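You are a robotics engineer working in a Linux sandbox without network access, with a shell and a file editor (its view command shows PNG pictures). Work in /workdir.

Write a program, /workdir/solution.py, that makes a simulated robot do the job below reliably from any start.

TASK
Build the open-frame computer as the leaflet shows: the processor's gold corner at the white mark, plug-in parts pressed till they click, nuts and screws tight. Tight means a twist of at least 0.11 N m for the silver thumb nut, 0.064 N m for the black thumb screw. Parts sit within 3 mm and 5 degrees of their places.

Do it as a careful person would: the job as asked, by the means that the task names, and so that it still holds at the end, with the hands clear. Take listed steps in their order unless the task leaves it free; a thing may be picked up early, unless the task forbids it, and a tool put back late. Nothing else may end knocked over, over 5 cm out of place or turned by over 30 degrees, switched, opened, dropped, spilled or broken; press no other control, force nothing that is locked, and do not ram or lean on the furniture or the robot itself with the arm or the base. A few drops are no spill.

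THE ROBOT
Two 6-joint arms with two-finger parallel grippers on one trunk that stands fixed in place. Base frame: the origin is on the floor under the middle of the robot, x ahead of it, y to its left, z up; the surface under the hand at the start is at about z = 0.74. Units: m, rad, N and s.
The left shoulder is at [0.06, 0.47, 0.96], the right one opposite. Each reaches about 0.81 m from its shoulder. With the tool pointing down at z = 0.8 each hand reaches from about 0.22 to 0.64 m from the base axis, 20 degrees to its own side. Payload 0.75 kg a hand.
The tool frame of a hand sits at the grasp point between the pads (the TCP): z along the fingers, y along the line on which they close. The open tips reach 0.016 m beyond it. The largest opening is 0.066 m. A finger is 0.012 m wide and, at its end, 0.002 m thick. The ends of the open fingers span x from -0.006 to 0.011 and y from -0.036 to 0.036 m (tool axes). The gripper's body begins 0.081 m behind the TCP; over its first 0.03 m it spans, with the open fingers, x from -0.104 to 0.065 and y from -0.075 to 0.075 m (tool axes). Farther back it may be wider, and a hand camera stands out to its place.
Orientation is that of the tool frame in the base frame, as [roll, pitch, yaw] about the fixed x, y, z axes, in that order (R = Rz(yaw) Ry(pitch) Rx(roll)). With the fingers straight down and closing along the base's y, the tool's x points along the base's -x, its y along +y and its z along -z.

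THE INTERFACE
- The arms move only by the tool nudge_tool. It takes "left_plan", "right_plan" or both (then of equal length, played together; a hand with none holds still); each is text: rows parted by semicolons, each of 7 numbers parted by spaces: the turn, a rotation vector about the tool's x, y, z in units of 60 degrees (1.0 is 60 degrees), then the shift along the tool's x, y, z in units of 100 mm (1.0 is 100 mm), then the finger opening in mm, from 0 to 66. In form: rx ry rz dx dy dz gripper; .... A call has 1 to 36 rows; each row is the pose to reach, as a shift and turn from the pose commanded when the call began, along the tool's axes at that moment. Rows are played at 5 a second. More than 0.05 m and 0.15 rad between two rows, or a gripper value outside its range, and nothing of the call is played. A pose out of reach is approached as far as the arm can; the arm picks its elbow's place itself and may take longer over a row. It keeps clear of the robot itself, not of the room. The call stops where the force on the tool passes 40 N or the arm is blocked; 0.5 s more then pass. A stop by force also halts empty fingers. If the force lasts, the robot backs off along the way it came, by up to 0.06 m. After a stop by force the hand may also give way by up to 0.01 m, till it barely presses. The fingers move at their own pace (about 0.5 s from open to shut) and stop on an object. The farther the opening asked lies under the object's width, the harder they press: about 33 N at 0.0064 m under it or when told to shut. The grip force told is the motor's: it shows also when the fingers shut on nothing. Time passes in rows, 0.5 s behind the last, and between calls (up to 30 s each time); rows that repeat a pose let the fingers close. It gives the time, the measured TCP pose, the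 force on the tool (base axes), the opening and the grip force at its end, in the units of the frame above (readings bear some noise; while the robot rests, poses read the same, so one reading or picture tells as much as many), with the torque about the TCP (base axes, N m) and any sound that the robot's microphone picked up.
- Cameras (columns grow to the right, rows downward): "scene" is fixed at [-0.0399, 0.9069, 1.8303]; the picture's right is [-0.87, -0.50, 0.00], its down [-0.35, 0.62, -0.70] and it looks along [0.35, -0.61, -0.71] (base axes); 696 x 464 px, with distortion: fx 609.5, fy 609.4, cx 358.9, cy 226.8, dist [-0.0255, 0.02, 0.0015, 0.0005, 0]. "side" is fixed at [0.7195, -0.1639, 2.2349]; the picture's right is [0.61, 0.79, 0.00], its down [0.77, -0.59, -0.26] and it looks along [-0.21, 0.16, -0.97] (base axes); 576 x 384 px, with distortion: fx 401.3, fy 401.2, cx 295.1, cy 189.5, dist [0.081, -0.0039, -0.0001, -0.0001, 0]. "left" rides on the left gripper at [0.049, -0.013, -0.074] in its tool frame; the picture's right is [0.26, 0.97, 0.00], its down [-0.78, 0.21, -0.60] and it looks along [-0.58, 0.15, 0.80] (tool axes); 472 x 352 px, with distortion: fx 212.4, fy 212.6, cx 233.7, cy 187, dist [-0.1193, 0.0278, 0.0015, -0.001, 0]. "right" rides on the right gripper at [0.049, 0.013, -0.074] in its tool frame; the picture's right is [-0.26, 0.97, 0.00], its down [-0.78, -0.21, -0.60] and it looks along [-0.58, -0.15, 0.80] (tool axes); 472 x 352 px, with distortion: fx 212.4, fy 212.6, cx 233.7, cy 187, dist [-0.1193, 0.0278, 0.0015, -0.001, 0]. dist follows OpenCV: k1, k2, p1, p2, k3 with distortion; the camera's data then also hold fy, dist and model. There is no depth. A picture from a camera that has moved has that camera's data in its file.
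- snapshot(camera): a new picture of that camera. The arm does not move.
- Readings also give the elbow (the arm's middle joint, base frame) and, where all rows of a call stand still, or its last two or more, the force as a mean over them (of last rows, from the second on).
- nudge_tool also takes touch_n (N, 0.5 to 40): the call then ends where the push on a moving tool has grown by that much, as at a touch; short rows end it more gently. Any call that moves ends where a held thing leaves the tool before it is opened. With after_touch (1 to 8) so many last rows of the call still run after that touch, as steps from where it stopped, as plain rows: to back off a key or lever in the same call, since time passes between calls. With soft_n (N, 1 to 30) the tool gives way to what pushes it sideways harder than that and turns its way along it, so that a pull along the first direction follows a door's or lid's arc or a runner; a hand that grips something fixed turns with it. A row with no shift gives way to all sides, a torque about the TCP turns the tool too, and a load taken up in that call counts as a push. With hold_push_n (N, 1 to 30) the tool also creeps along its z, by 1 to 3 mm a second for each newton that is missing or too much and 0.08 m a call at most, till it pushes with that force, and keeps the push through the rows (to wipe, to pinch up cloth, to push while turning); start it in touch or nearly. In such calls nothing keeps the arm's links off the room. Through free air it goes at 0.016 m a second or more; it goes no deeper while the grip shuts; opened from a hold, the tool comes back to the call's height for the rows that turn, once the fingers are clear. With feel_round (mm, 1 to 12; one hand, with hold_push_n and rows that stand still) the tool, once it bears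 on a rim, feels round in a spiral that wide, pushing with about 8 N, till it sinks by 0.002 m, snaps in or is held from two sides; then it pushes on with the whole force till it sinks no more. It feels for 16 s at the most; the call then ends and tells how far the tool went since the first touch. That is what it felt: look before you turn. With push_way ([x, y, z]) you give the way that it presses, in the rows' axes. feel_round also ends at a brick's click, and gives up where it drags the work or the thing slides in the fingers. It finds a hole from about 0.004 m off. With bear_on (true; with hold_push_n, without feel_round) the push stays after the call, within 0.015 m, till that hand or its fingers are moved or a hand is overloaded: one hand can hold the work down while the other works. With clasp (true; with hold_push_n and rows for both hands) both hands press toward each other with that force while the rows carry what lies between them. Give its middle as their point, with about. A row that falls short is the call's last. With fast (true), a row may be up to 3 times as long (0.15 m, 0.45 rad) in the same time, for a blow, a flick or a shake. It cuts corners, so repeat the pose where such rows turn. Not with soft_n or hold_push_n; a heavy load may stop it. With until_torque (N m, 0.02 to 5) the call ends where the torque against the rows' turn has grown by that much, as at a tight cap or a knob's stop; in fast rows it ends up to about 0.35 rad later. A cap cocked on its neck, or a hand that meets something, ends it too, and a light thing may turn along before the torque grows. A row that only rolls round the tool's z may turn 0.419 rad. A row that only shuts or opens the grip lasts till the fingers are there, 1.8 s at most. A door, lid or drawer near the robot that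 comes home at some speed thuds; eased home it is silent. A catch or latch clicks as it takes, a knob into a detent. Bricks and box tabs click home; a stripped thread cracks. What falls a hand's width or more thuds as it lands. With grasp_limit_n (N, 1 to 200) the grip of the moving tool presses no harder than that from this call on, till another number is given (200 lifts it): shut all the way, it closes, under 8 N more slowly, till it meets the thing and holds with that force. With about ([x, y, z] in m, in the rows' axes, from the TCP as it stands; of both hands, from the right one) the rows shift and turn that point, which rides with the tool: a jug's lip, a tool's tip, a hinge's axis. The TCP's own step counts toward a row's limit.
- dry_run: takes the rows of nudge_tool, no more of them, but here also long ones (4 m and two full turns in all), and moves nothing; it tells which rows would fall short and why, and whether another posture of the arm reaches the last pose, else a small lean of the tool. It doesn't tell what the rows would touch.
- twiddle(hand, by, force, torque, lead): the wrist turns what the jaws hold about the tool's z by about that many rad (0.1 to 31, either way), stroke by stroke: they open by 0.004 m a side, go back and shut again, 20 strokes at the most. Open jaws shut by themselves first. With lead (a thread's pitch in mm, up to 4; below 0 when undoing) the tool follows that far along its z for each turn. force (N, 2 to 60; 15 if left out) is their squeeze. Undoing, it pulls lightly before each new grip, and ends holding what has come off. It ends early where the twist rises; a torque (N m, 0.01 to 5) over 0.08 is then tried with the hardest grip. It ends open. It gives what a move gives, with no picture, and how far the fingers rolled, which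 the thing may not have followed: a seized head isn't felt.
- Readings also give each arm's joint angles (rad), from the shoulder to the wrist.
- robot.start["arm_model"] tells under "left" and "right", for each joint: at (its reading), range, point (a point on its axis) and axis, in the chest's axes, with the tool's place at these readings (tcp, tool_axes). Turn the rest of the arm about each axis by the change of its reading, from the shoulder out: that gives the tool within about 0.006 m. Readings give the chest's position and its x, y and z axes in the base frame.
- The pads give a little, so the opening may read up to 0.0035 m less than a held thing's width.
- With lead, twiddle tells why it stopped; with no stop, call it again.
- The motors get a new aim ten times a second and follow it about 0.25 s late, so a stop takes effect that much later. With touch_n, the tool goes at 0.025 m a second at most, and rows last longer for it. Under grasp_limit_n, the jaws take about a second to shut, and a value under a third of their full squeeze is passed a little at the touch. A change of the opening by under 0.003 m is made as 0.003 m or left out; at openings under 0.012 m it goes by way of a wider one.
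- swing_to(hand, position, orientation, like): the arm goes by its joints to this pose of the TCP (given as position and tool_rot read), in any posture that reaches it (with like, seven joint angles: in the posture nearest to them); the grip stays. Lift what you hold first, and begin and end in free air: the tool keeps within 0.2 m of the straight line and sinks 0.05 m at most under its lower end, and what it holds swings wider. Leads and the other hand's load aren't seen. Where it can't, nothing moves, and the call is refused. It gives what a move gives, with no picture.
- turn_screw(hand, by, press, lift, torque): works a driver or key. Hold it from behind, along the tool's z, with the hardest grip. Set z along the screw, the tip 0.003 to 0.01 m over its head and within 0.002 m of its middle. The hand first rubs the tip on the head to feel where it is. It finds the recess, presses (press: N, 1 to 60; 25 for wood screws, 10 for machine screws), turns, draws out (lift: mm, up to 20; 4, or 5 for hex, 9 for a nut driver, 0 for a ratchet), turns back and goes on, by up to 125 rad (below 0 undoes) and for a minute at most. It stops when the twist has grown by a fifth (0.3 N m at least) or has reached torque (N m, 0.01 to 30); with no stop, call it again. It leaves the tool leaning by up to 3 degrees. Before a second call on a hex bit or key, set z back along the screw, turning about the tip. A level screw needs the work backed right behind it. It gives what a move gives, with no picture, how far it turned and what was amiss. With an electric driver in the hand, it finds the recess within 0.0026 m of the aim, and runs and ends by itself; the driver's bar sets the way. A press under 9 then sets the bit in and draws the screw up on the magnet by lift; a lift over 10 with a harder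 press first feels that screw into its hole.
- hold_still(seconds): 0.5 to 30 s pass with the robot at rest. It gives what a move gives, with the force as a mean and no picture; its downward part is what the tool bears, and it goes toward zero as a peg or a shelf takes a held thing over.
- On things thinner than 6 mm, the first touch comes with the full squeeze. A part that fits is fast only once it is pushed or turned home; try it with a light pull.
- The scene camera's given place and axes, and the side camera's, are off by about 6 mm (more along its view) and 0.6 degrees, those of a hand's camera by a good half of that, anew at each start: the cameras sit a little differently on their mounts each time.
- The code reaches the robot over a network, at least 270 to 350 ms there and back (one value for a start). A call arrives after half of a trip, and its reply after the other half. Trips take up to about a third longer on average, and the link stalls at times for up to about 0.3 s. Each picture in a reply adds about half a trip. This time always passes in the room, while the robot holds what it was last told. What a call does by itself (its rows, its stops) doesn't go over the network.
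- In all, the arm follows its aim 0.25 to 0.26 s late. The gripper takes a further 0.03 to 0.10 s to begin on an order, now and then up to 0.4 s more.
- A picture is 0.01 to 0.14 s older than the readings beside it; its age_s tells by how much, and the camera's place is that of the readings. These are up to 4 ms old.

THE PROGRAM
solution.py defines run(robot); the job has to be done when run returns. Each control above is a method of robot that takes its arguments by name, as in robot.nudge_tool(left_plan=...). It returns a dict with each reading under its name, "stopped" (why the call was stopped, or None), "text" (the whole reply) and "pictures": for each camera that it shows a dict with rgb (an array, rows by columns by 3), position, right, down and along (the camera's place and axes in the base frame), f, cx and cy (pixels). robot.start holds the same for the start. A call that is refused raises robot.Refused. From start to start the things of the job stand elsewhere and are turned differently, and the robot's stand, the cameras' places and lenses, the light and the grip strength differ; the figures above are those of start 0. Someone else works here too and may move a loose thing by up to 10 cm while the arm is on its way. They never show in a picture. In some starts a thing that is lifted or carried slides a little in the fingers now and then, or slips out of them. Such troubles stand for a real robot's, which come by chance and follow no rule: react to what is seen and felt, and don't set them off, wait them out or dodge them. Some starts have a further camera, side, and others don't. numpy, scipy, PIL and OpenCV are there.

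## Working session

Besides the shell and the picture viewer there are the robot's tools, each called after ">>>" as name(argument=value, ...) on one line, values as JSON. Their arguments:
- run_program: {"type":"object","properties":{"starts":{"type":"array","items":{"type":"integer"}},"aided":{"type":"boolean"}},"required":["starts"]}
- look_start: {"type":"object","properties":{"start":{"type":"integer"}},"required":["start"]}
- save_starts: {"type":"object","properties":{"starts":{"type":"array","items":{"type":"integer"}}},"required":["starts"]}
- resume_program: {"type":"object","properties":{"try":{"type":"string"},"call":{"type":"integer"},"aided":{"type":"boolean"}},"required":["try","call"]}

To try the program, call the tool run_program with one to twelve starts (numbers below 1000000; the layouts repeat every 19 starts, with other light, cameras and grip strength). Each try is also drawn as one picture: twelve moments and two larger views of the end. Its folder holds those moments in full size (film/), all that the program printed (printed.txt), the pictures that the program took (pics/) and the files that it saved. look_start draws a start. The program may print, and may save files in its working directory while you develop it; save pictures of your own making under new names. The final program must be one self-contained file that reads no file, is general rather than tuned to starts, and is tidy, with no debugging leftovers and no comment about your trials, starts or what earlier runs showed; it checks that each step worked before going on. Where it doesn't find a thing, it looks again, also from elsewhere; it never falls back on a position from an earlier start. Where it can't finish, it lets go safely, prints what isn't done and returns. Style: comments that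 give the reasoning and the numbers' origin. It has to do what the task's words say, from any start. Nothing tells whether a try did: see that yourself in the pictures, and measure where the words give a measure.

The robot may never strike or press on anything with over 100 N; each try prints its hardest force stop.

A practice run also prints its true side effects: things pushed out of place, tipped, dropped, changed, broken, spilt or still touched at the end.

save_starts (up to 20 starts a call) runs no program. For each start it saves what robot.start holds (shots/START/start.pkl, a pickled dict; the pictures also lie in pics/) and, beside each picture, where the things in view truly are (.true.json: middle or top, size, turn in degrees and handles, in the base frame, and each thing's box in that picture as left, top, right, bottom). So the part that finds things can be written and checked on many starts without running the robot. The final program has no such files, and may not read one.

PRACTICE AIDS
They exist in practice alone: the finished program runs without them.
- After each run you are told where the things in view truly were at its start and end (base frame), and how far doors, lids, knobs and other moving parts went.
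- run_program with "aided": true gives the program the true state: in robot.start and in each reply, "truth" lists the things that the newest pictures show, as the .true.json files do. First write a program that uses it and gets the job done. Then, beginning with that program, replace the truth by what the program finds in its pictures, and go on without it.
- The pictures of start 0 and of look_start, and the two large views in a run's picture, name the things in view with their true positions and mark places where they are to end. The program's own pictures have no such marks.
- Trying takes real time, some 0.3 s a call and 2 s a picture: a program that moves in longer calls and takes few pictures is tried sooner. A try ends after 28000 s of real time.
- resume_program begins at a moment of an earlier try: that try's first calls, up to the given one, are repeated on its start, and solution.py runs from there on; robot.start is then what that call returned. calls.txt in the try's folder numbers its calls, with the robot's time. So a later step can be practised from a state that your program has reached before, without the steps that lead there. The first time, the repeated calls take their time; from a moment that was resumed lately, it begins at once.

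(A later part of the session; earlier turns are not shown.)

```bash
cd /workdir; wc -l src/*; cat src/c_parts.py
```

```text
   295 src/a_geom.py
    16 src/b_mat.py
   225 src/c_parts.py
   356 src/d_vision.py
    61 src/e_filter.py
   194 src/f_arm.py
    91 src/g_bench.py
   205 src/h_moves.py
   222 src/i_find.py
   278 src/i_small.py
   410 src/j_hand.py
   402 src/k_build.py
    15 src/z_run.txt
  2770 total
# ----------------------------------------------------------------------------------------------
# The things. Sizes (mm) are measured from close pictures. Each is drawn as it stands in the
# finished computer: x away from the robot, the cards' rail toward -y, the origin at its foot.
# ----------------------------------------------------------------------------------------------

def slot(length, inner, outer, top):
    """A white slot along y."""
    return fence('white', inner, length - 2, outer - inner, (18.7, top)) + box('grey', inner, length - 2, (18.7, 20.7))


def crosswise(solids):
    return [(points[:, [1, 0, 2]], material) for points, material in solids]


def bracket(y):
    """A card's metal end plate, and the tab on it whose screw hole lies at y."""
    return placed(box('metal', (-1.8, 18.2), (-9.5, 12.5), (104.5, 106)) + box('metal', (-1.8, 18.2), (12.5, 13.5), (8.4, 106))
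                  + rod('black', (8.1, 0), 2.8, (104.4, 106.1), sides=12), (0, y, 0))


def fan_housing(sides=24):
    """A square with a round hole, cut into convex pieces."""
    a = np.arange(sides + 1) * 2 * np.pi / sides
    way = np.c_[np.cos(a), np.sin(a)]
    inner, outer = way * 43.1 + (0, 46), way / np.abs(way).max(1, keepdims=True) * 46 + (0, 46)
    return sum((prism('white', [*inner[k:k + 2], *outer[k:k + 2]], (-12.5, 12.5), axis=0) for k in range(sides)), [])


def cradle(thickness):
    """Two posts that hold a card upright, and the bar that it stands on."""
    return (box('mat', (-7.2, -4.3), 6, (6, 43)) + box('mat', (thickness + 1, thickness + 4), 6, (6, 43))
            + box('mat', (-1, thickness), 6, (6, 19.7)))


# The frame's origin lies on the table under the middle of the processor's socket.
FRAME = Shape(
    box('metal', (-78.9, 183), (-139.8, 184.4), (0, 8.8)) + box('board', (-69.2, 173), (-101.4, 141.5), (10.4, 18.7))
    + box('grey', 23.5, 23.5, (18.7, 21.2)) + box('gold', 17.8, 17.8, (21.2, 21.4))
    + mirrored(box('white', (20.7, 23.6), (11.7, 23.6), (21.2, 24)) + box('white', (11.7, 20.7), (20.7, 23.6), (21.2, 24)), 0, 1)
    + mirrored(rod('metal', (0, 44), 5.4, (18.7, 23.6)) + rod('metal', (0, 44), 1.9, (23, 36.7), sides=12), 1)
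    + prism('white', [(-39, 39), (-21.1, 39), (-39, 21.1)], (18.7, 18.9))
    + placed(rod('white', (-43.9, 30), 2.8, (18.7, 23.8), sides=12) + box('grey', (-62.7, -52.7), (25, 35.1), (18.7, 23.8)),
             *[(0, -13 * k, 0) for k in range(7)])
    + placed(box('blue', 11.1, 39.6, (18.7, 21.3))
             + mirrored(box('black', 14.4, (41.2, 43.3), (18.7, 24.7))
                        + mirrored(box('black', (11.5, 14.4), (30, 41.2), (18.7, 24.7)), 0), 1), (53, 0, 0))
    + placed(slot(48, 2.8, 4.3, 25.8), (90, -8, 0)) + placed(slot(16.1, 2.8, 4.3, 25.8), (153, -39.8, 0))
    + placed(crosswise(slot(69.3, 2, 4.5, 24.7)) + mirrored(box('white', (67.2, 69.8), 1.2, (18.7, 33.9)), 0),
             (5, 92.2, 0), (5, 118.2, 0))
    + box('metal', (114.6, 155.1), (85.2, 125.2), (18.7, 23.3)) + box('metal', (-62, 44.9), (-102.7, -81.6), (18.7, 45.6))
    + placed(fence('black', 36.3, 4.7, 3.6, (9, 29.4)), (115, 166.1, 0))
    + box('metal', (67, 183), (-128.5, -106.7), (111.3, 123))
    + placed(box('metal', 5.7, 6.5, (9, 111.3)), (74, -117.6, 0), (176.8, -117.6, 0))
    + placed(rod('black', (0, -116.6), 2, (123, 123.1), sides=12), (98, 0, 0), (160.5, 0, 0))
    + placed(rod('white', (0, 0), 3.4, (18.7, 19.2), sides=12), *itertools.product((-62.8, 69.8, 166.7), (-69.8, 135.1), [0])))

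LEFT_TRAY = Shape(
    box('mat', 150, 115, (0, 6)) + placed(box('mat', 12, 12, (6, 14)), (-115, 55, 0))
    + placed(fence('mat', 13.8, 47.6, 2.2, (6, 17.2)), (10, 50, 0)) + placed(fence('mat', 17.8, 18.5, 2, (6, 13)), (114.5, 50, 0))
    + placed(fence('mat', 36.5, 4.8, 2, (6, 26.4)), (100, -75, 0))
    + placed(mirrored(box('mat', 14.5, (41.5, 43.5), (6, 9)) + mirrored(box('mat', (12.5, 14.5), (31, 41.5), (6, 9)), 0), 1), (-55, 55, 0))
    + placed(fence('mat', 68.8, 1.8, 1.8, (6, 15.2)), (-50, -40, 0), (-50, -88, 0)))

RIGHT_TRAY = Shape(
    box('mat', 150, 115, (0, 6)) + placed(box('mat', 11.8, 34.8, (6, 17)), (-115.8, -55, 0))
    + placed(rod('mat', (0, 0), 1.6, (6, 13.5), sides=8), (-120, 85, 0), (-120, 35, 0))
    + placed(box('mat', 16, 30, (6, 14)), (-50, 45, 0))
    + placed(cradle(12.6), (20.1, -59.8, 0), (20.1, 25.5, 0)) + placed(cradle(33.9), (90.6, -56.9, 0), (90.6, 82.8, 0)))

PROCESSOR = Shape(
    box('board', 20, 20, (0, 1.8)) + prism('gold', [(-20, 20), (-20, 10), (-10, 20)], (0.5, 1.9))
    + prism('metal', [(17.1, 17.1), (17.1, -17.1), (-17.1, -17.1), (-17.1, 10.4), (-10.4, 17.1)], (1.6, 5)))

SOCKET_FRAME = Shape(mirrored(box('red', (18.5, 27), 55, (0, 6)), 0)
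                     + mirrored(box('red', 18.5, (18.5, 55), (0, 6)) + rod('black', (0, 44), 2.6, (5, 6.1), sides=12), 1))

NUT = Shape(rod('metal', (0, 0), 8.9, (4, 14)) + rod('metal', (0, 0), 5.1, (0.1, 4), end_radius=8.9)
            + rod('black', (0, 0), 2, (0, 14.1), sides=12))

SHIELD = Shape(box('gold', 11, 40, (0, 5.5)) + placed(box('gold', 1, 40, (5.5, 13)), *[(5 * k, 0, 0) for k in range(-2, 3)]))

MEMORY = Shape(box('board', 66.6, 0.8, (0, 35.3)) + box('navy', 62.1, 3.5, (9.4, 39.3)) + box('white', 51, 3.4, (39.3, 39.5)))

COOLER = Shape(
    box('fins', 22, 46, (34, 119)) + box('grey', 22, 46, (119, 120.5)) + box('copper', 17, 17, (0, 12))
    + placed(mirrored(rod('copper', (0, 26), 3, (120.5, 122), sides=12) + rod('copper', (0, 26), 2.8, (22.6, 34), sides=8)
                      + prism('copper', [(14, 12), (15.2, 10.5), (28.8, 22.6), (23.2, 24.6)], (-2.8, 2.8), axis=0), 1),
             (-11, 0, 0), (0, 0, 0), (11, 0, 0))
    + mirrored(box('black', (-51, -12), (46.5, 49.5), (28, 63)) + box('black', (-51, -22), (36, 46.5), (28, 31))
               + box('black', (-51, -49), (39, 46.5), (31, 63)), 1))

FAN = Shape(fan_housing() + rod('white', (0, 46), 16.9, (-11.3, 12.5), axis=0) + rod('sky', (0, 46), 42, (-6.2, 2.5), axis=0))

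SOUND_CARD = Shape(bracket(-76.8) + box('teal', (-2.8, -0.8), (-57.4, 47.9), (16.7, 79)) + box('gold', 0.85, 12.5, (0, 8.6))
                   + box('black', 0.8, (-63.3, 49.6), (8.6, 80.5)) + box('teal', (0.8, 12.4), (-60.6, 49.6), (13, 80.5)))

GRAPHICS_CARD = Shape(
    bracket(-108.6) + box('orange', (-3, -0.8), (-89.4, 74.6), (16.8, 104.8)) + box('black', 0.8, (-95.1, 75.5), (8.6, 106))
    + box('orange', (0.8, 33.6), (-92.2, 75.5), (12.8, 105.5)) + box('gold', 0.85, 45, (0, 8.6))
    + rod('black', (0, 59.3), 39.9, (30, 33.7), axis=0, sides=24) + rod('orange', (0, 59.3), 15.3, (30, 33.9), axis=0))

SCREW = Shape(rod('black', (0, 0), 6.8, (13.4, 23)) + rod('black', (0, 0), 4, (9.4, 13.4), sides=12)
              + rod('metal', (0, 0), 1.9, (0.2, 9.4), sides=12))

DISK = Shape(box('purple', 35, 3.5, (0, 100)) + box('white', 27.6, 3.6, (37.2, 88.5)))

# Two bystanders that are tall enough to be in the way: an A3 sheet that leans back by 30 degrees, and a cloth.
LEAFLET = Shape(prism('white', [(0, 0), (148, 257), (152, 255), (150, 0)], (-212, 212), axis=1))
CLOTH = Shape(rod('teal', (0, 0), 105, (0, 45)) + rod('teal', (0, 0), 105, (45, 90), end_radius=60))

# In the base frame: the table, and the beam over its edge that the arms stand on, with their two pedestals.
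TABLE_TOP = Shape(box('wood', (170, 1050), 800, (700, 740)))
STAND = Shape(box('hand', (-50, 183), 640, (769, 836))
              + mirrored(rod('hand', (60, 470), 110, (832, 850)) + rod('hand', (60, 470), 65, (850, 990)), 1))

# The hand in its tool frame; the finger is drawn shut, on the +y side.
FINGER = ([(np.array([(-1.1, 0, 16), (9.3, 0, 16), (-1.1, 0.2, 16), (9.3, 0.2, 16), (-22.9, 6, -45), (26.5, 6, -45),
                      (20.6, 28.7, -45), (-19, 28.7, -45)]), 'hand')]
          + rod('hand', (16.7, -51.4), 11.5, (6.1, 24.7), axis=1) + box('hand', (-23, 22), (6.5, 25), (-81, -45)))
TIP = Z * 16 * MM
PAD = box('hand', (-6, 10), (0, 3), (8, 16))
BODY = Shape(box('hand', (-20, 25), 76, (-104, -80)) + box('hand', (25, 68), 30, (-100, -70))
             + box('hand', (-32, 17), 22, (-130, -82)) + box('hand', (-110, -32), 27, (-138, -95))
             + rod('hand', (0, 0), 33, (-230, -130), sides=8))


@functools.lru_cache(maxsize=8)
def fingers(opening_mm):
    return Shape(mirrored(placed(FINGER, (0, opening_mm / 2, 0)), 1))


# hand is the hand's pose in the part's frame as it shuts, carried the same once the part is off the table.
# A grip that drags does not shut at all: the fingertips only stand on the part.
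Grip = collections.namedtuple('Grip', 'hand carried width price drags', defaults=(False,))


def pinch(point, across, width, way=-Z, swing=45, beyond=6, price=0.0):
    """Grips on a point (mm) that close along across, and come along way or up to swing degrees off it.

    The tips reach beyond mm past the point.
    """
    grips = []
    for angle, side in itertools.product(np.arange(-swing, swing + 1, 7.5), (1, -1)):
        y, z = side * unit(across), turn(unit(across) * angle * DEG) @ unit(way)
        hand = pose(np.c_[np.cross(y, z), y, z], np.array(point) * MM) @ at(0, 0, beyond - 16)
        if beyond == 0:  # Then it is the corners of a leaning hand's tips that come down to the point.
            hand = moved(hand, -unit(way) * max(np.array([-6, 6]) * (hand[:3, 0] @ unit(way))) * MM)
        grips.append(Grip(hand, hand, width * MM, price + (angle / 40) ** 2))
    return grips


def repeated(grips, turns):
    """The grips, carried over to other sides of a part."""
    return [grip._replace(hand=hand, carried=hand) for grip in grips for hand in turns @ grip.hand]


def round_grips(height, width, beyond, length):
    """Grips on the thick end of a nut or screw: when it stands, upright or on its head, and to 5.2 mm under its axis when it lies.

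    Beside a wall a finger may only find room nearer to the thin end, with the hand leaning away, or at the two ends.
    """
    return (repeated(pinch((0, 0, height), X, width, swing=30, beyond=beyond), pose(rz(np.arange(0, 180, 15))))
            + pinch((0, 0, length - 1.8), Y, width, Z, 52.5, 0) + pinch((5.2, 0, height), Y, width, X, 60, 0)
            + pinch((5.2, 0, height - 3), Y, width, X, 45, 0, 1)
            + repeated(pinch((2.8, 0, height), Y, width, X, 45, 0, 1.5), pose(rz(np.array([-20, 20]))))
            + [grip for aside in (-2.5, 0, 2.5) for grip in pinch((5.2, aside, length / 2), Z, length, X, 15, 0, 2 + abs(aside) / 3)])


def dangling(point, centre, across, width, ways, beyond, leans=(0,), price=1.0):
    """Grips so far from the centre of mass that the part swings down under them when it is lifted.

    On a thin tab the hand may also lean out of its plane.
    """
    down = np.subtract(centre, point) * (1 - np.abs(across))
    hung = itertools.cycle(pinch(point, across, width, down, 0, beyond))
    grips = zip((grip for way in ways for grip in pinch(point, across, width, way, 45, beyond, price)), hung)
    return [Grip(turned(grip.hand, grip.hand[:3, 0] * lean * DEG, np.array(point) * MM), last.hand, grip.width,
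                 grip.price + (lean / 15) ** 2) for grip, last in grips for lean in leans]


class Part:
    """A kind of thing.

    rests are its own directions that may point up when it lies loose, stands those in which it
    may be set down to change the grip, and likes the turns that leave it as it was.
    """

    def __init__(self, shape, mass=0.0, rests=(Z,), stands=(Z,), centre=None, grips=(), likes=(), round=False):
        self.shape, self.mass, self.loose, self.round = shape, mass, mass > 0, round
        self.rests, self.stands, self.grips = np.array(rests), stands, grips
        self.centre = shape.centre if centre is None else np.array(centre) * MM
        self.likes = np.array([np.eye(4), *(turned(np.eye(4), w, shape.centre) for w in likes)])

    def cloud(self):
        return self.shape.cloud(max(3 * MM, self.shape.radius / 11))


HALF_TURN, QUARTER_TURNS = [Z * np.pi], X * np.pi / 2 * np.arange(4)[:, None]
PARTS = {
    'frame': Part(FRAME), 'left tray': Part(LEFT_TRAY), 'right tray': Part(RIGHT_TRAY),
    'leaflet': Part(LEAFLET), 'cloth': Part(CLOTH, round=True),
    'processor': Part(PROCESSOR, 0.03, grips=pinch((0, 0, 3), X, 34.2, beyond=0) + pinch((0, 0, 3), Y, 34.2, beyond=0)),
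    'socket frame': Part(SOCKET_FRAME, 0.03, grips=pinch((0, 0, 3), X, 54, beyond=4) + pinch((0, 0, 1.4), X, 54, beyond=0, price=1),
                         likes=HALF_TURN),
    'nut': Part(NUT, 0.02, stands=(Z, -X), centre=(0, 0, 8), grips=round_grips(8.8, 17.4, 4, 14), round=True),
    'heat shield': Part(SHIELD, 0.03, (Z, X), grips=pinch((0, 0, 3.5), X, 22, beyond=0), likes=HALF_TURN),
    'memory': Part(MEMORY, 0.04, (Z, Y), (), grips=pinch((0, 0, 28), Y, 7, beyond=10), likes=HALF_TURN),
    'cooler': Part(COOLER, 0.3, (unit([0.89, 0, -0.45]), Z, Y, -Y, -X, -Z, unit([0.64, 0, 0.77])), (Y, -Y, -Z, Z), (0, 0, 68),
                   pinch((0, 0, 100), X, 44, beyond=12) + pinch((0, 0, 50), X, 44, Z, 30, 12, 0.5)
                   + pinch((0, 20, 84), X, 44, -Y, 45, 12, 0.5) + pinch((0, -20, 84), X, 44, Y, 45, 12, 0.5)
                   + dangling((0, 0, 5), (0, 0, 68), Y, 34, [unit([-1, 0, 0.5])], 5)),
    # A fan that lies flat is too wide for the hand, and is taken by the wall of its housing.
    'fan': Part(FAN, 0.08, (Z, X, -X), (Z, Y, -Z, -Y), likes=QUARTER_TURNS[1:], grips=repeated(
        pinch((0, 0, 88), X, 25, beyond=4) + pinch((5, 0, 90.5), Z, 3, -X, 30, 0, 1) + pinch((-7, 0, 90.5), Z, 3, X, 30, 0, 1),
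        turned(np.eye(4), QUARTER_TURNS, FAN.centre))),
    'sound card': Part(SOUND_CARD, 0.1, (Z, X, -X, -Y), (-Y,), (5, -10, 48), pinch((4.8, -5, 64), X, 15.2, beyond=12)
                       + dangling((8.5, -77.5, 105.2), (5, -10, 48), Z, 1.5, [X, -X], 5, (-20, 0, 20))),
    'graphics card': Part(GRAPHICS_CARD, 0.3, (X, -X, Z, -Y, unit([1, 0, 1]), unit([-1, 0, 1]), unit([-1, 0, 2])), (-Y,), (15, -10, 58),
                          pinch((15.3, -8, 85), X, 36.6, beyond=12) + pinch((15.3, -32, 82), X, 36.6, beyond=12, price=0.5)
                          + dangling((8.5, -109.3, 105.2), (15, -10, 58), Z, 1.5, [X, -X], 5, (-20, 0, 20))
                          + dangling((8.5, -114.5, 105.2), (15, -10, 58), Z, 1.5, [X, -X], 5, (-20, 0, 20), 2)),
    'screw': Part(SCREW, 0.01, stands=(-X,), centre=(0, 0, 17), round=True,
                  grips=round_grips(18, 14, 3, 23) + pinch((5.2, 0, 2), Y, 3.8, X, 45, 0, 0.5)),
    'disk': Part(DISK, 0.06, (Z, Y), (), grips=pinch((0, 0, 82), Y, 7, beyond=12), likes=HALF_TURN)}
```

```bash
cd /workdir; cat src/j_hand.py
```

```text
# ----------------------------------------------------------------------------------------------
# Choosing grips. A part that lies the wrong way up or too far off is set down once or twice on
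# its way, and taken anew. One that the fingers cannot get round is first dragged into the open.
# ----------------------------------------------------------------------------------------------

Leg = collections.namedtuple('Leg', 'cost arm grip opening goal last spots')
NOW, DRAGGED, SPOT, GOAL = range(4)  # the stages on a part's way
BACK = 45 * MM  # a hand comes and leaves along its fingers by this much


def backed(hand, distance):
    return hand @ pose(p=-Z * distance)


class Planner(Surveyor):
    SET_DOWN = 3.0  # the price of one more grip; leaning the hand by 40 degrees costs 1

    @staticmethod
    def reach_costs(arm, hands):
        """A price for each pose of the hand, by reach alone. A level hand is clumsier than one that points down."""
        costs = np.full(hands.shape[:-2], np.inf)
        lowest = (hands[..., 2, :3] @ np.vstack([BODY.outline, TIP]).T).min(-1) + hands[..., 2, 3]
        able = (lowest > TABLE - MM) & (np.linalg.norm(apply(hands, -Z * arm.HAND) - arm.shoulder, axis=-1) < 0.62)
        hands = hands[able]
        costs[able] = (sum(effort(arm.joints_for(h)) for h in (hands, backed(hands, BACK), moved(hands, Z * BACK))) / 3
                       + 2 * np.maximum(hands[:, 2, 2] + 0.5, 0))
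        return costs

    def grip_room(self, arm, hand, width, obstacles, margins, own=None):
        """The widest of some openings that fits at a grip, and the room that it leaves. own is the part to be taken.

        Whatever else a narrower opening would touch is in the way as well: the fingers would shut on it.
        """
        q, rooms, shutting = arm.joints_for(np.array([backed(hand, d) for d in (0, 8 * MM, 20 * MM, BACK)])), [], np.inf
        for opening in np.minimum(width + 2 * MM * np.array(margins), arm.OPEN):
            room = self.hand_room(arm, q, opening, obstacles)
            shutting = min(shutting, room[0])
            rooms.append((min(shutting, *room, *(self.hand_room(arm, q, opening, [own]) if own else ())), opening))
        return max(rooms[bool(own):], key=lambda r: min(r[0], 3 * MM) + 0.1 * r[1])

    def spots(self, thing, count=500):
        """Random poses in which a part can stand on a bare, flat piece of the table or of a tray."""
        part, heights = thing.part, self.heights(thing)
        window = np.ones((7, 7), np.uint8)
        high = cv2.dilate(np.maximum(heights, self.clutter), window)
        low = cv2.erode(heights, window)
        turns = np.array([aligning(up, Z) for up in part.stands])
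        R = rz(RANDOM.uniform(0, 360, 12 * count)) @ turns[RANDOM.integers(len(turns), size=12 * count)]
        xy = RANDOM.uniform((0.24, -0.56), (0.68, 0.56), (len(R), 2))
        poses = resting(part.shape, R, xy, 0)
        under = MAP.cells(apply(poses, part.cloud[::max(1, len(part.cloud) // 120)]))
        top, bottom = high[under].max(1), low[under].min(1)
        flat = (top - bottom < 1.5 * MM) & (top < 8 * MM)
        if self.things['leaflet'].found:  # A sheet of paper falls over at a touch.
            x, y, _ = apply(inv(self.things['leaflet'].T), poses[:, :3, 3]).T
            flat &= (x < -0.1) | (np.abs(y) > 0.32)
        return moved(poses[flat], top[flat, None] * Z)[:count]

    def drags(self, thing, count=1000):
        """Ways to stand the fingertips on a part that lies low, and random poses to which they can drag it."""
        shape, T, centre, card = thing.part.shape, thing.T, thing.centre, 'card' in thing.kind
        points, heights = apply(T, thing.part.cloud), self.heights(thing)
        _, depth, _, normal = shape.cast(apply(inv(T), centre + Z), -T[2:3, :3])
        if thing.arm or not len(depth) or np.ptp(points[:, 2]) > 55 * MM:
            return (), ()
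        # On a card there is room for the fingers to stand apart, so that they can also turn it.
        top = pose(aligning(Z, T[:3, :3] @ normal[0] if card else Z) @ rz(np.arange(0, 180, 30)), centre + Z * (1 - depth[0]))
        grips = [grip._replace(drags=True) for grip in repeated(pinch((0, 0, 0), X, 3 + 42 * card, swing=30, beyond=0, price=1), inv(T) @ top)]
        shifts = rz(RANDOM.uniform(0, 360, count)) @ X * RANDOM.uniform(15 * MM, 15 * MM + 1.2 * shape.radius, (count, 1))
        angles = RANDOM.uniform(-40, 40, count) * RANDOM.integers(2, size=count) * card
        shares = np.linspace(0, 1, 9)[:, None]
        paths = pose(rz(shares * angles), centre + shares[..., None] * shifts) @ moved(T, -centre)
        # In its way are the rims of all that is higher than its ground. The taller a thing, the more room it is given.
        rims = (heights > cv2.erode(heights, np.ones((3, 3)))) & (heights > np.percentile(heights[MAP.cells(points)], 85) + MM)
        walls = np.c_[MAP.LOW + np.argwhere(rims) * MAP.STEP, np.minimum(TABLE + heights[rims], centre[2])]
        near = np.linalg.norm(walls - centre, axis=1) < 2.2 * shape.radius + 40 * MM
        rooms = np.array([(shape.gap(apply(inv(poses), walls[near])) - 0.08 * heights[rims][near]).min(1, initial=MM) for poses in paths])
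        return grips, paths[-1, rooms.min(0) > rooms[0] - 1.5 * MM][:80]

    def leg_costs(self, thing, ways, poses, stages):
        """What it costs to take a part in each of these poses, and to leave it there, in each of these ways; room aside."""
        take, give = (np.hstack([self.reach_costs(arm, poses[:, None] @ np.array([grip[side] for _, grip in group]))
                                 for arm, group in itertools.groupby(ways, lambda way: way[0])]) for side in (0, 1))
        take += [grip.price for _, grip in ways]
        for tried in thing.tried:  # It is still there, so that grip has failed, and those like it may too.
            off = inv(tried) @ thing.T @ np.array([grip.hand for _, grip in ways])
            take[0] += 3 * np.exp(-(off[:, :3, 3] ** 2).sum(1) / (10 * MM) ** 2 - (2 - np.abs(off[:, 1, 1]) - off[:, 2, 2]) / 0.04)
        distances = np.linalg.norm(apply(poses, thing.part.centre) - thing.centre, axis=1)
        give += np.choose(stages, [np.inf, self.SET_DOWN + 10 * distances, self.SET_DOWN + distances, 0])[:, None]
        drags = np.array([grip.drags for _, grip in ways])
        take[1:, drags] = give[(stages == DRAGGED)[:, None] != drags] = np.inf
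        if thing.arm:
            take[0], take[1:, -1], take[0, -1] = np.inf, np.inf, 0
        return np.array([take, give], np.float32)

    def chain(self, thing, goals, spots=(), drags=(), dragged=()):
        """The first leg of the cheapest way to one of the goals, if need be by way of some of the dragged poses or the spots."""
        poses = np.array([thing.T, *dragged, *spots, *goals])
        stages = np.repeat([NOW, DRAGGED, SPOT, GOAL], [1, len(dragged), len(spots), len(goals)])
        ways = [(arm, grip) for arm in self.arms for grip in (*thing.part.grips, *drags)]
        if thing.arm:
            ways.append((thing.arm, Grip(*[inv(thing.estimate.value)] * 2, thing.arm.width, 0)))
        costs, openings = self.leg_costs(thing, ways, poses, stages), {}
        obstacles = self.obstacles(thing.arm or self.arms[0], [thing], other=False)

        # Room is costly to test, so it is only tested along the chain that looks best, until one has passed.
        # Till then its price is guessed: low at first, and higher with each like test that has failed.
        guessed, untested = np.zeros_like(costs), np.ones(costs.shape, bool)
        guessed[0, 1:], untested[0, 0] = 1.1, not thing.arm
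        for _ in range(1500):
            take, give = costs + guessed * untested
            left = np.where(stages == GOAL, np.float32(0), np.inf)
            for _ in range(3 * (len(poses) > len(goals) + 1)):
                left = np.minimum(left, (take + (give + left[:, None]).min(0)).min(1))
            onward = (give + left[:, None]).min(0)
            cost, stops, p = (take[0] + onward).min(), [], 0
            if cost == np.inf:
                break
            while stages[p] != GOAL:
                k = np.argmin(take[p] + onward)
                stops += [(0, p, k), (1, p := np.argmin(give[:, k] + left), k)]
            if not any(untested[stop] for stop in stops):
                _, p, k = stops[1]
                return Leg(cost, *ways[k], openings.get((0, k)), poses[p], stages[p] == GOAL,
                           [poses[p] for _, p, _ in stops[::2] if stages[p] == SPOT])
            for giving, p, k in sorted(filter(untested.item, stops), key=lambda stop: (stages[stop[1]] in (DRAGGED, SPOT), stop[0])):
                arm, grip = ways[k]
                hand = poses[p] @ grip[giving]
                if giving or grip.drags:
                    room = min(self.grip_room(arm, hand, grip.width, obstacles, [margin])[0] for margin in (0, 4))
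                else:
                    room, openings[p, k] = self.grip_room(arm, hand, grip.width, obstacles, (0, 3, 5, 7, 10), (thing.part.shape, poses[p]))
                # If nothing else will do, a finger may brush along a wall: the soft joints give way by that much.
                costs[giving, p, k] += 3 * np.exp(-room / (1.7 * MM)) + 4 * (room < 0) if room > -2.6 * MM else np.inf
                untested[giving, p, k] = False
                if room < MM:
                    guessed[giving, stages == stages[p], k] += 0.3
                    guessed[giving, p] += 0.1 * (stages[p] in (DRAGGED, SPOT))
                    break
        return Leg(np.inf, *[None] * 5, [])

    def plan(self, thing, goals):
        """The first leg for a part. A long way is mostly shortened by more draws of spots, the best so far being kept."""
        if thing.part.round and not thing.arm:  # Its grips are given for a pose in which its own y is level.
            x, y, z = thing.T[:3, 2]
            yaw = np.arctan2(y, x) if z > -0.99 else RANDOM.uniform(0, 2 * np.pi)
            thing.estimate.value = pose(spin(2, yaw) @ spin(1, np.arccos(np.clip(z, -1, 1))), thing.T[:3, 3])
        leg = self.chain(thing, goals)
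        for enough in (self.SET_DOWN + 2, 14, 18, 22):
            if leg.cost > enough:
                spots = [*self.spots(thing), *thing.spots] if thing.part.stands else []
                leg = min(leg, self.chain(thing, goals, spots, *self.drags(thing)), key=lambda leg: leg.cost)
                thing.spots = leg.spots
        if not leg.arm:
            raise Trouble(f'no way to take the {thing.kind} to its place')
        return leg

    def best_hand(self, hands, prices, width, skip=()):
        """The arm that is best placed for one of these poses of the hand, and which one."""
        obstacles = self.obstacles(self.arms[0], skip, other=False)
        costs = np.array([self.reach_costs(arm, hands) + prices + 0.05 * travel(arm.q, arm.joints_for(hands)) for arm in self.arms])
        for a, k in zip(*np.unravel_index(np.argsort(costs, axis=None)[:np.isfinite(costs).sum()], costs.shape)):
            if self.grip_room(self.arms[a], hands[k], width, obstacles, [0])[0] > 0:
                return self.arms[a], k
        raise Trouble('no hand can reach there')


# ----------------------------------------------------------------------------------------------
# Taking a part, and setting it down.
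# ----------------------------------------------------------------------------------------------

class Handler(Planner):
    def settle(self, arm, wanted, things, sideways, upward, tries=5):
        """Brings the hand to the pose wanted(), which gets better known with each look at these things.

        Each wobble leaves the joints a little elsewhere, by some 0.5 mm sideways and 2 mm in height.
        """
        seen, slack = None, 3.5
        for attempt in range(tries):
            self.slide(arm, wanted(), 7 * MM, wobble=1.6)
            off = change(arm.hand, wanted())
            # After a wobble in free air the upward force reads under 5 N.
            if norm(off[:2]) > 14 * MM or abs(off[2]) > 30 * MM or arm.force[2] > 9:
                self.note('blocked', off[:3] / MM, arm.force)
                arm.hover()
                slack = 2
                break
            arm.resync(0.8 / (attempt + 1))
            if seen is None or norm(arm.hand[:3, 3] - seen) > 4 * MM:
                view, seen = self.glance(arm, *things), arm.hand[:3, 3]
                self.note('fits', [(fit.quality, fit.weight) for fit in view.fits])
            off = change(arm.hand, wanted())
            self.note('settle', off[:3] / MM, off[3:] / DEG)
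            if max((norm(off[:2]) + 0.02 * norm(off[3:])) / sideways, abs(off[2]) / upward) < 1 + 0.15 * attempt:
                return
        if norm(off[:2]) > slack * max(1.5 * MM, sideways) or abs(off[2]) > slack * max(2 * MM, upward):
            raise Trouble('something is in the way of the hand')

    def push(self, arm, hand, forces, point, wobble=1.2, aside=0):
        """Aims at a pose and leans beyond it, so that the soft joints give these forces (one a row) down and aside through a point."""
        forces = aside - Z * np.array(forces, float)[:, None]
        q = np.broadcast_to(arm.joints_for(hand), (len(forces), 6))
        wrenches = np.c_[forces, np.cross(point - arm.hand[:3, 3], forces)]
        rows = q - arm.sag(q[-1]) + wrenches @ arm.jacobian(q[-1]) * arm.GIVE
        arm.play(arm.wobbling(rows, wobble, 4))

    def fingers_to(self, arm, opening, rows=2):
        arm.play([arm.ik(arm.command)] * rows, opening)

    def approach(self, arm, thing, grip, opening):
        """Puts the open fingers round a thing, guided by the hand's own camera."""
        self.clear_for(arm, thing.T[:3, 3])
        self.go(arm, arm.joints_for(backed(thing.T @ grip, BACK)), arm.OPEN)
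        view, loose = self.glance(arm), [thing] * (not thing.base)
        if loose:
            self.confirm(thing, view)
        arm.opening = opening
        thing.tried.append(thing.T @ grip)
        depth = TIP[2] - apply(inv(grip), thing.part.cloud)[:, 2].clip(-0.01).min()
        self.settle(arm, lambda: backed(thing.T @ grip, depth + 5 * MM), loose, 2.5 * MM, 5 * MM, 2)
        self.settle(arm, lambda: thing.T @ grip, loose, 1.2 * MM, max(0.8 * MM, depth / 6), 7)

    def pick(self, thing, leg):
        arm, grip = leg.arm, leg.grip
        self.approach(arm, thing, grip.hand, leg.opening)
        if thing.kind == 'processor':
            self.feel_for_lid(arm, grip.width, leg.opening)
        self.fingers_to(arm, max(grip.width - 12 * MM, 0), 4)
        self.note('shut', arm.width * 1e3, grip.width * 1e3)
        self.check_grip(arm, grip.width)
        arm.grasp, arm.slips = arm.width, self.link.slips
        self.attach(thing, arm, grip.hand)
        if grip.carried is grip.hand:
            self.slide(arm, moved(arm.hand, Z * self.lift(thing)), 10 * MM)
            self.loosen_grip(thing)
            self.glance(arm, thing)
        else:
            self.hoist(thing, grip)
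        self.note('lifted', arm.width * 1e3, change(inv(grip.carried), thing.estimate.value) / np.repeat([MM, DEG], 3))

    def drag(self, thing, leg):
        """Presses the fingertips on a part and slides it along: they grip better than the ground does."""
        arm, grip, force = leg.arm, leg.grip.hand, 3 + 20 * thing.part.mass
        self.approach(arm, thing, moved(grip, thing.T[2, :3] * 5 * MM), leg.grip.width)
        start = thing.T @ grip
        self.push(arm, start, np.r_[0, np.linspace(0, force, 5)], arm.tip)
        step = change(start, leg.goal @ grip)
        shares = np.linspace(0, 1, 6 + int(norm(step[:3]) / (5 * MM) + norm(step[3:]) / 0.05))[:, None]
        before, local = arm.hand, inv(arm.hand) @ thing.T
        self.note('drag', (arm.hand - start)[:3, 3] / MM, arm.force, step[:3] / MM, step[5] / DEG)
        self.push(arm, changed(start, shares * step), [force] * len(shares), apply(leg.goal @ grip, TIP), aside=unit(step[:3]) * force / 3)
        self.note('dragged', change(before, arm.hand)[:3] / MM, change(before, arm.hand)[5] / DEG, arm.force)
        self.put(thing, arm.hand @ local, spread(5, 5), thing.J)
        self.push(arm, arm.hand, np.linspace(force, 0, 4)[1:], arm.tip)
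        self.rise(arm)
        thing.found = thing.part.round and self.inspect(thing, thing.centre)

    def feel_for_lid(self, arm, width, wide):
        """The processor's thin board slips out of the pads, and its lid is only 3 mm high.

        The opening tells which of the two the fingers have met. Once they are at the lid, their tips are stood on the board.
        """
        for _ in range(5):
            self.fingers_to(arm, width - 12 * MM, 4)
            self.note('lid?', arm.width * 1e3, arm.tip * 1e3)
            if -5 * MM < arm.width - width < 0:
                self.fingers_to(arm, width + 3 * MM)
                return self.push(arm, arm.hand, [1, 2], arm.tip, 1.0)
            hand = moved(arm.hand, Z * (1.6 if arm.width > width else -2.4) * MM)
            self.fingers_to(arm, wide)
            self.settle(arm, lambda: hand, [], 1.5 * MM, 0.6 * MM, 4)

    @staticmethod
    def check_grip(arm, width):
        """The pads give, so the opening reads 1 to 3.5 mm less than what they hold. A tab that lies aslant between them reads more."""
        if not -min(5.5 * MM, 2.3 * MM + width / 6) < arm.width - width < (7.5 if width < 2 * MM else 3.5) * MM:
            raise Trouble('the fingers do not hold the part')

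    def lift(self, thing):
        """How far a thing has to rise to be free of what is round it."""
        heights = np.arange(20, 65, 5) * MM
        points = apply(moved(thing.T, heights[:, None] * Z), thing.part.cloud)
        rooms = self.room(points, 0, self.obstacles(thing.arm, other=False))
        return heights[np.argmax(np.minimum(rooms, 12 * MM))]

    def hoist(self, thing, grip):
        """Draws one end of a part straight up till it dangles, with the fingers pointing down as far as they can."""
        arm = thing.arm
        length = np.ptp(thing.part.shape.outline @ grip.carried[:3, 2])
        self.slide(arm, moved(arm.hand, Z * 25 * MM), 10 * MM)
        tip, upright = np.r_[arm.tip[:2], TABLE + length + 45 * MM], turn_of(aligning(arm.hand[:3, 2], -Z))
        share, shift = (a.ravel() for a in np.meshgrid(np.linspace(0, 1, 9), np.arange(0, 0.25, 0.01)))
        inward = unit((arm.shoulder - tip) * [1, 1, 0]) * shift[:, None]
        q = arm.joints_for(pose(turn(share[:, None] * upright) @ arm.hand[:3, :3], tip + inward) @ pose(p=-TIP))
        path = self.through([arm.q, q[np.argmin(effort(q) - 3 * share + shift / 0.08 + 0.3 * travel(arm.q, q))]])
        self.follow(arm, path, 14 * MM)
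        self.find_swing(thing, grip.carried, np.arange(-90, 91, 12), [arm])

    def find_swing(self, thing, grip, angles, arms):
        """Finds how far a thing has swung about the line between the pads, as seen by the cameras of these arms."""
        arm = thing.arm
        views = [self.glance(each) for each in arms]
        self.detach(arm)
        thing.found = False
        evidence = self.evidence(views)
        poses = np.array([turned(arm.hand @ inv(grip), arm.hand[:3, 1] * angle * DEG, apply(arm.hand, TIP * 0.7)) for angle in angles])
        scores = sum(e.score(thing.part.shape, poses)[0] * norm(e.T[:3, 3] - thing.centre) ** 2 for e in evidence)
        guesses = []
        for T in poses[np.argsort(-scores)[:6]]:
            about = lever(T[:3, 3] - arm.tip) @ both(arm.hand[:3, :3])
            guesses.append(self.weigh(thing, evidence, T, about @ spread(np.array([3, 1, 3]), np.array([2, 8, 2])) @ about.T,
                                      lever(T[:3, 3] - arm.hand[:3, 3]) @ arm.errors(arm.q), lying=False))
        self.note('swing', *[f'{g.merit:.2f}@{change(arm.hand @ inv(grip), g.T)[3:] @ arm.hand[:3, 1] / DEG:.0f}' for g in guesses])
        self.adopt(thing, max(guesses, key=lambda guess: guess.merit), -np.inf)
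        self.attach(thing, arm, grip)

    def watch(self, arm, thing, down):
        """Sends the other hand to look on from the side: a hand's own camera hardly sees a flat part swing between the pads."""
        other, points = self.other(arm), apply(thing.T, thing.part.cloud[::5])
        points = points[points[:, 2] < np.median(points[:, 2])]

        def price(cameras):
            return 2 * (1 - np.abs(cameras[:, :3, 2] @ arm.hand[:3, 1]))

        for distance in np.array([0, 0.05, 0.12, 0.22, 0.35]) + 0.15 + thing.part.shape.radius:
            with contextlib.suppress(Trouble):
                elevations = (40, 30, 50) if distance < 0.33 else (30, 20, 40)
                self.go(other, self.viewpoint(other, points.mean(0) - Z * down / 2, distance, elevations, points, price, thing,
                                              [(BODY, moved(arm.hand, -Z * down))]), other.OPEN)
                return [other, arm]
        return [arm]

    def attach(self, thing, arm, grip):
        """From here on the thing rides with the hand. Shutting has turned its faces to the pads and centred it."""
        hand, T = arm.hand, thing.T
        J = both(hand[:3, :3].T) @ (thing.J - lever(T[:3, 3] - hand[:3, 3]) @ arm.errors(arm.q))
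        local = inv(hand) @ T
        face = (local @ grip)[:3, 1]
        local = turned(local, turn_of(aligning(face, Y)), np.zeros(3))
        local = moved(local, -Y * (local @ grip)[1, 3])
        about = lever(local[:3, 3])
        keep = about @ np.diag([1, 0, 1, 0, 1, 0]) @ np.linalg.inv(about)
        self.belief.redefine(thing.estimate, local, keep @ J, about @ spread(np.array([1, 0.8, 1]), np.array([1.2, 3, 1.2])) @ about.T)
        thing.base, thing.arm, arm.held = None, arm, thing

    def loosen_grip(self, thing, size=1.0):
        """A thing may have slid between the pads, or swung about them."""
        about = lever(thing.estimate.value[:3, 3] - TIP / 2)
        self.belief.loosen(thing.estimate, about @ spread(np.array([1, 0.1, 1]) * size, np.array([0.2, 3, 0.2]) * size) @ about.T)

    def detach(self, arm):
        thing = arm.held
        self.put(thing, thing.T, spread(1.5, 2), thing.J)
        thing.arm = arm.held = None

    def hand_for(self, arm, T):
        """The hand's pose that puts what it holds at T."""
        return T @ inv(arm.held.estimate.value)

    def release(self, arm):
        """Opens by 4 mm a side, if the fingers are on something, and backs off."""
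        if arm.held or arm.opening < arm.width - MM:
            self.fingers_to(arm, min(arm.width + 9 * MM, arm.OPEN))
        if arm.held:
            self.detach(arm)
        if arm.leeway(arm.joints_for(backed(arm.hand, BACK))) > -0.1:
            self.slide(arm, backed(arm.hand, BACK))
        else:
            self.rise(arm)

    def set_down(self, thing, leg):
        """Stands the held part on a spot. One that is held off its centre of mass swings, so the other hand looks on."""
        arm, up = thing.arm, leg.goal[2, :3]
        self.clear_for(arm, leg.goal[:3, 3])
        self.go(arm, arm.joints_for(self.hand_for(arm, moved(leg.goal, Z * 30 * MM))))
        heavy = thing.part.mass > 0.05
        arms = self.watch(arm, thing, 30 * MM) if heavy else [arm]

        def look():
            if heavy:
                self.find_swing(thing, inv(thing.estimate.value), np.arange(-36, 37, 6), arms)
            else:
                self.loosen_grip(thing, 2)
                self.glance(arm, thing)
            self.note('tilt', angle_between(thing.T[:3, :3] @ up, Z) / DEG, (thing.T - leg.goal)[:3, 3] * 1e3)
            return angle_between(thing.T[:3, :3] @ up, Z)

        look()
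        for _ in range(3):
            self.settle(arm, lambda: self.hand_for(arm, moved(leg.goal, Z * 9 * MM)), [], 4 * MM, 5 * MM, 3)
            if look() < 4 * DEG or not heavy:
                break
        self.push(arm, self.hand_for(arm, leg.goal), [0, 0, 1, 2, 3], thing.centre)
        for _ in range(3):
            if not heavy or look() < 3.5 * DEG:
                break
            # Standing on one edge, it is turned upright about its foot.
            foot = np.r_[(thing.centre - thing.T[:3, :3] @ up * (thing.centre[2] - TABLE))[:2], TABLE]
            upright = turned(arm.hand, turn_of(aligning(thing.T[:3, :3] @ up, Z)), foot)
            self.push(arm, changed(arm.hand, np.linspace(0, 1, 6)[:, None] * change(arm.hand, upright)), [3] * 6, thing.centre)
        self.push(arm, arm.hand, [1.5], thing.centre)
        self.release(arm)
        self.belief.loosen(thing.estimate, spread(3, 4))
        if thing.part.round:
            self.inspect(thing, thing.centre)
        else:
            with contextlib.suppress(Trouble):
                self.confirm(thing, self.glance(arm))
```

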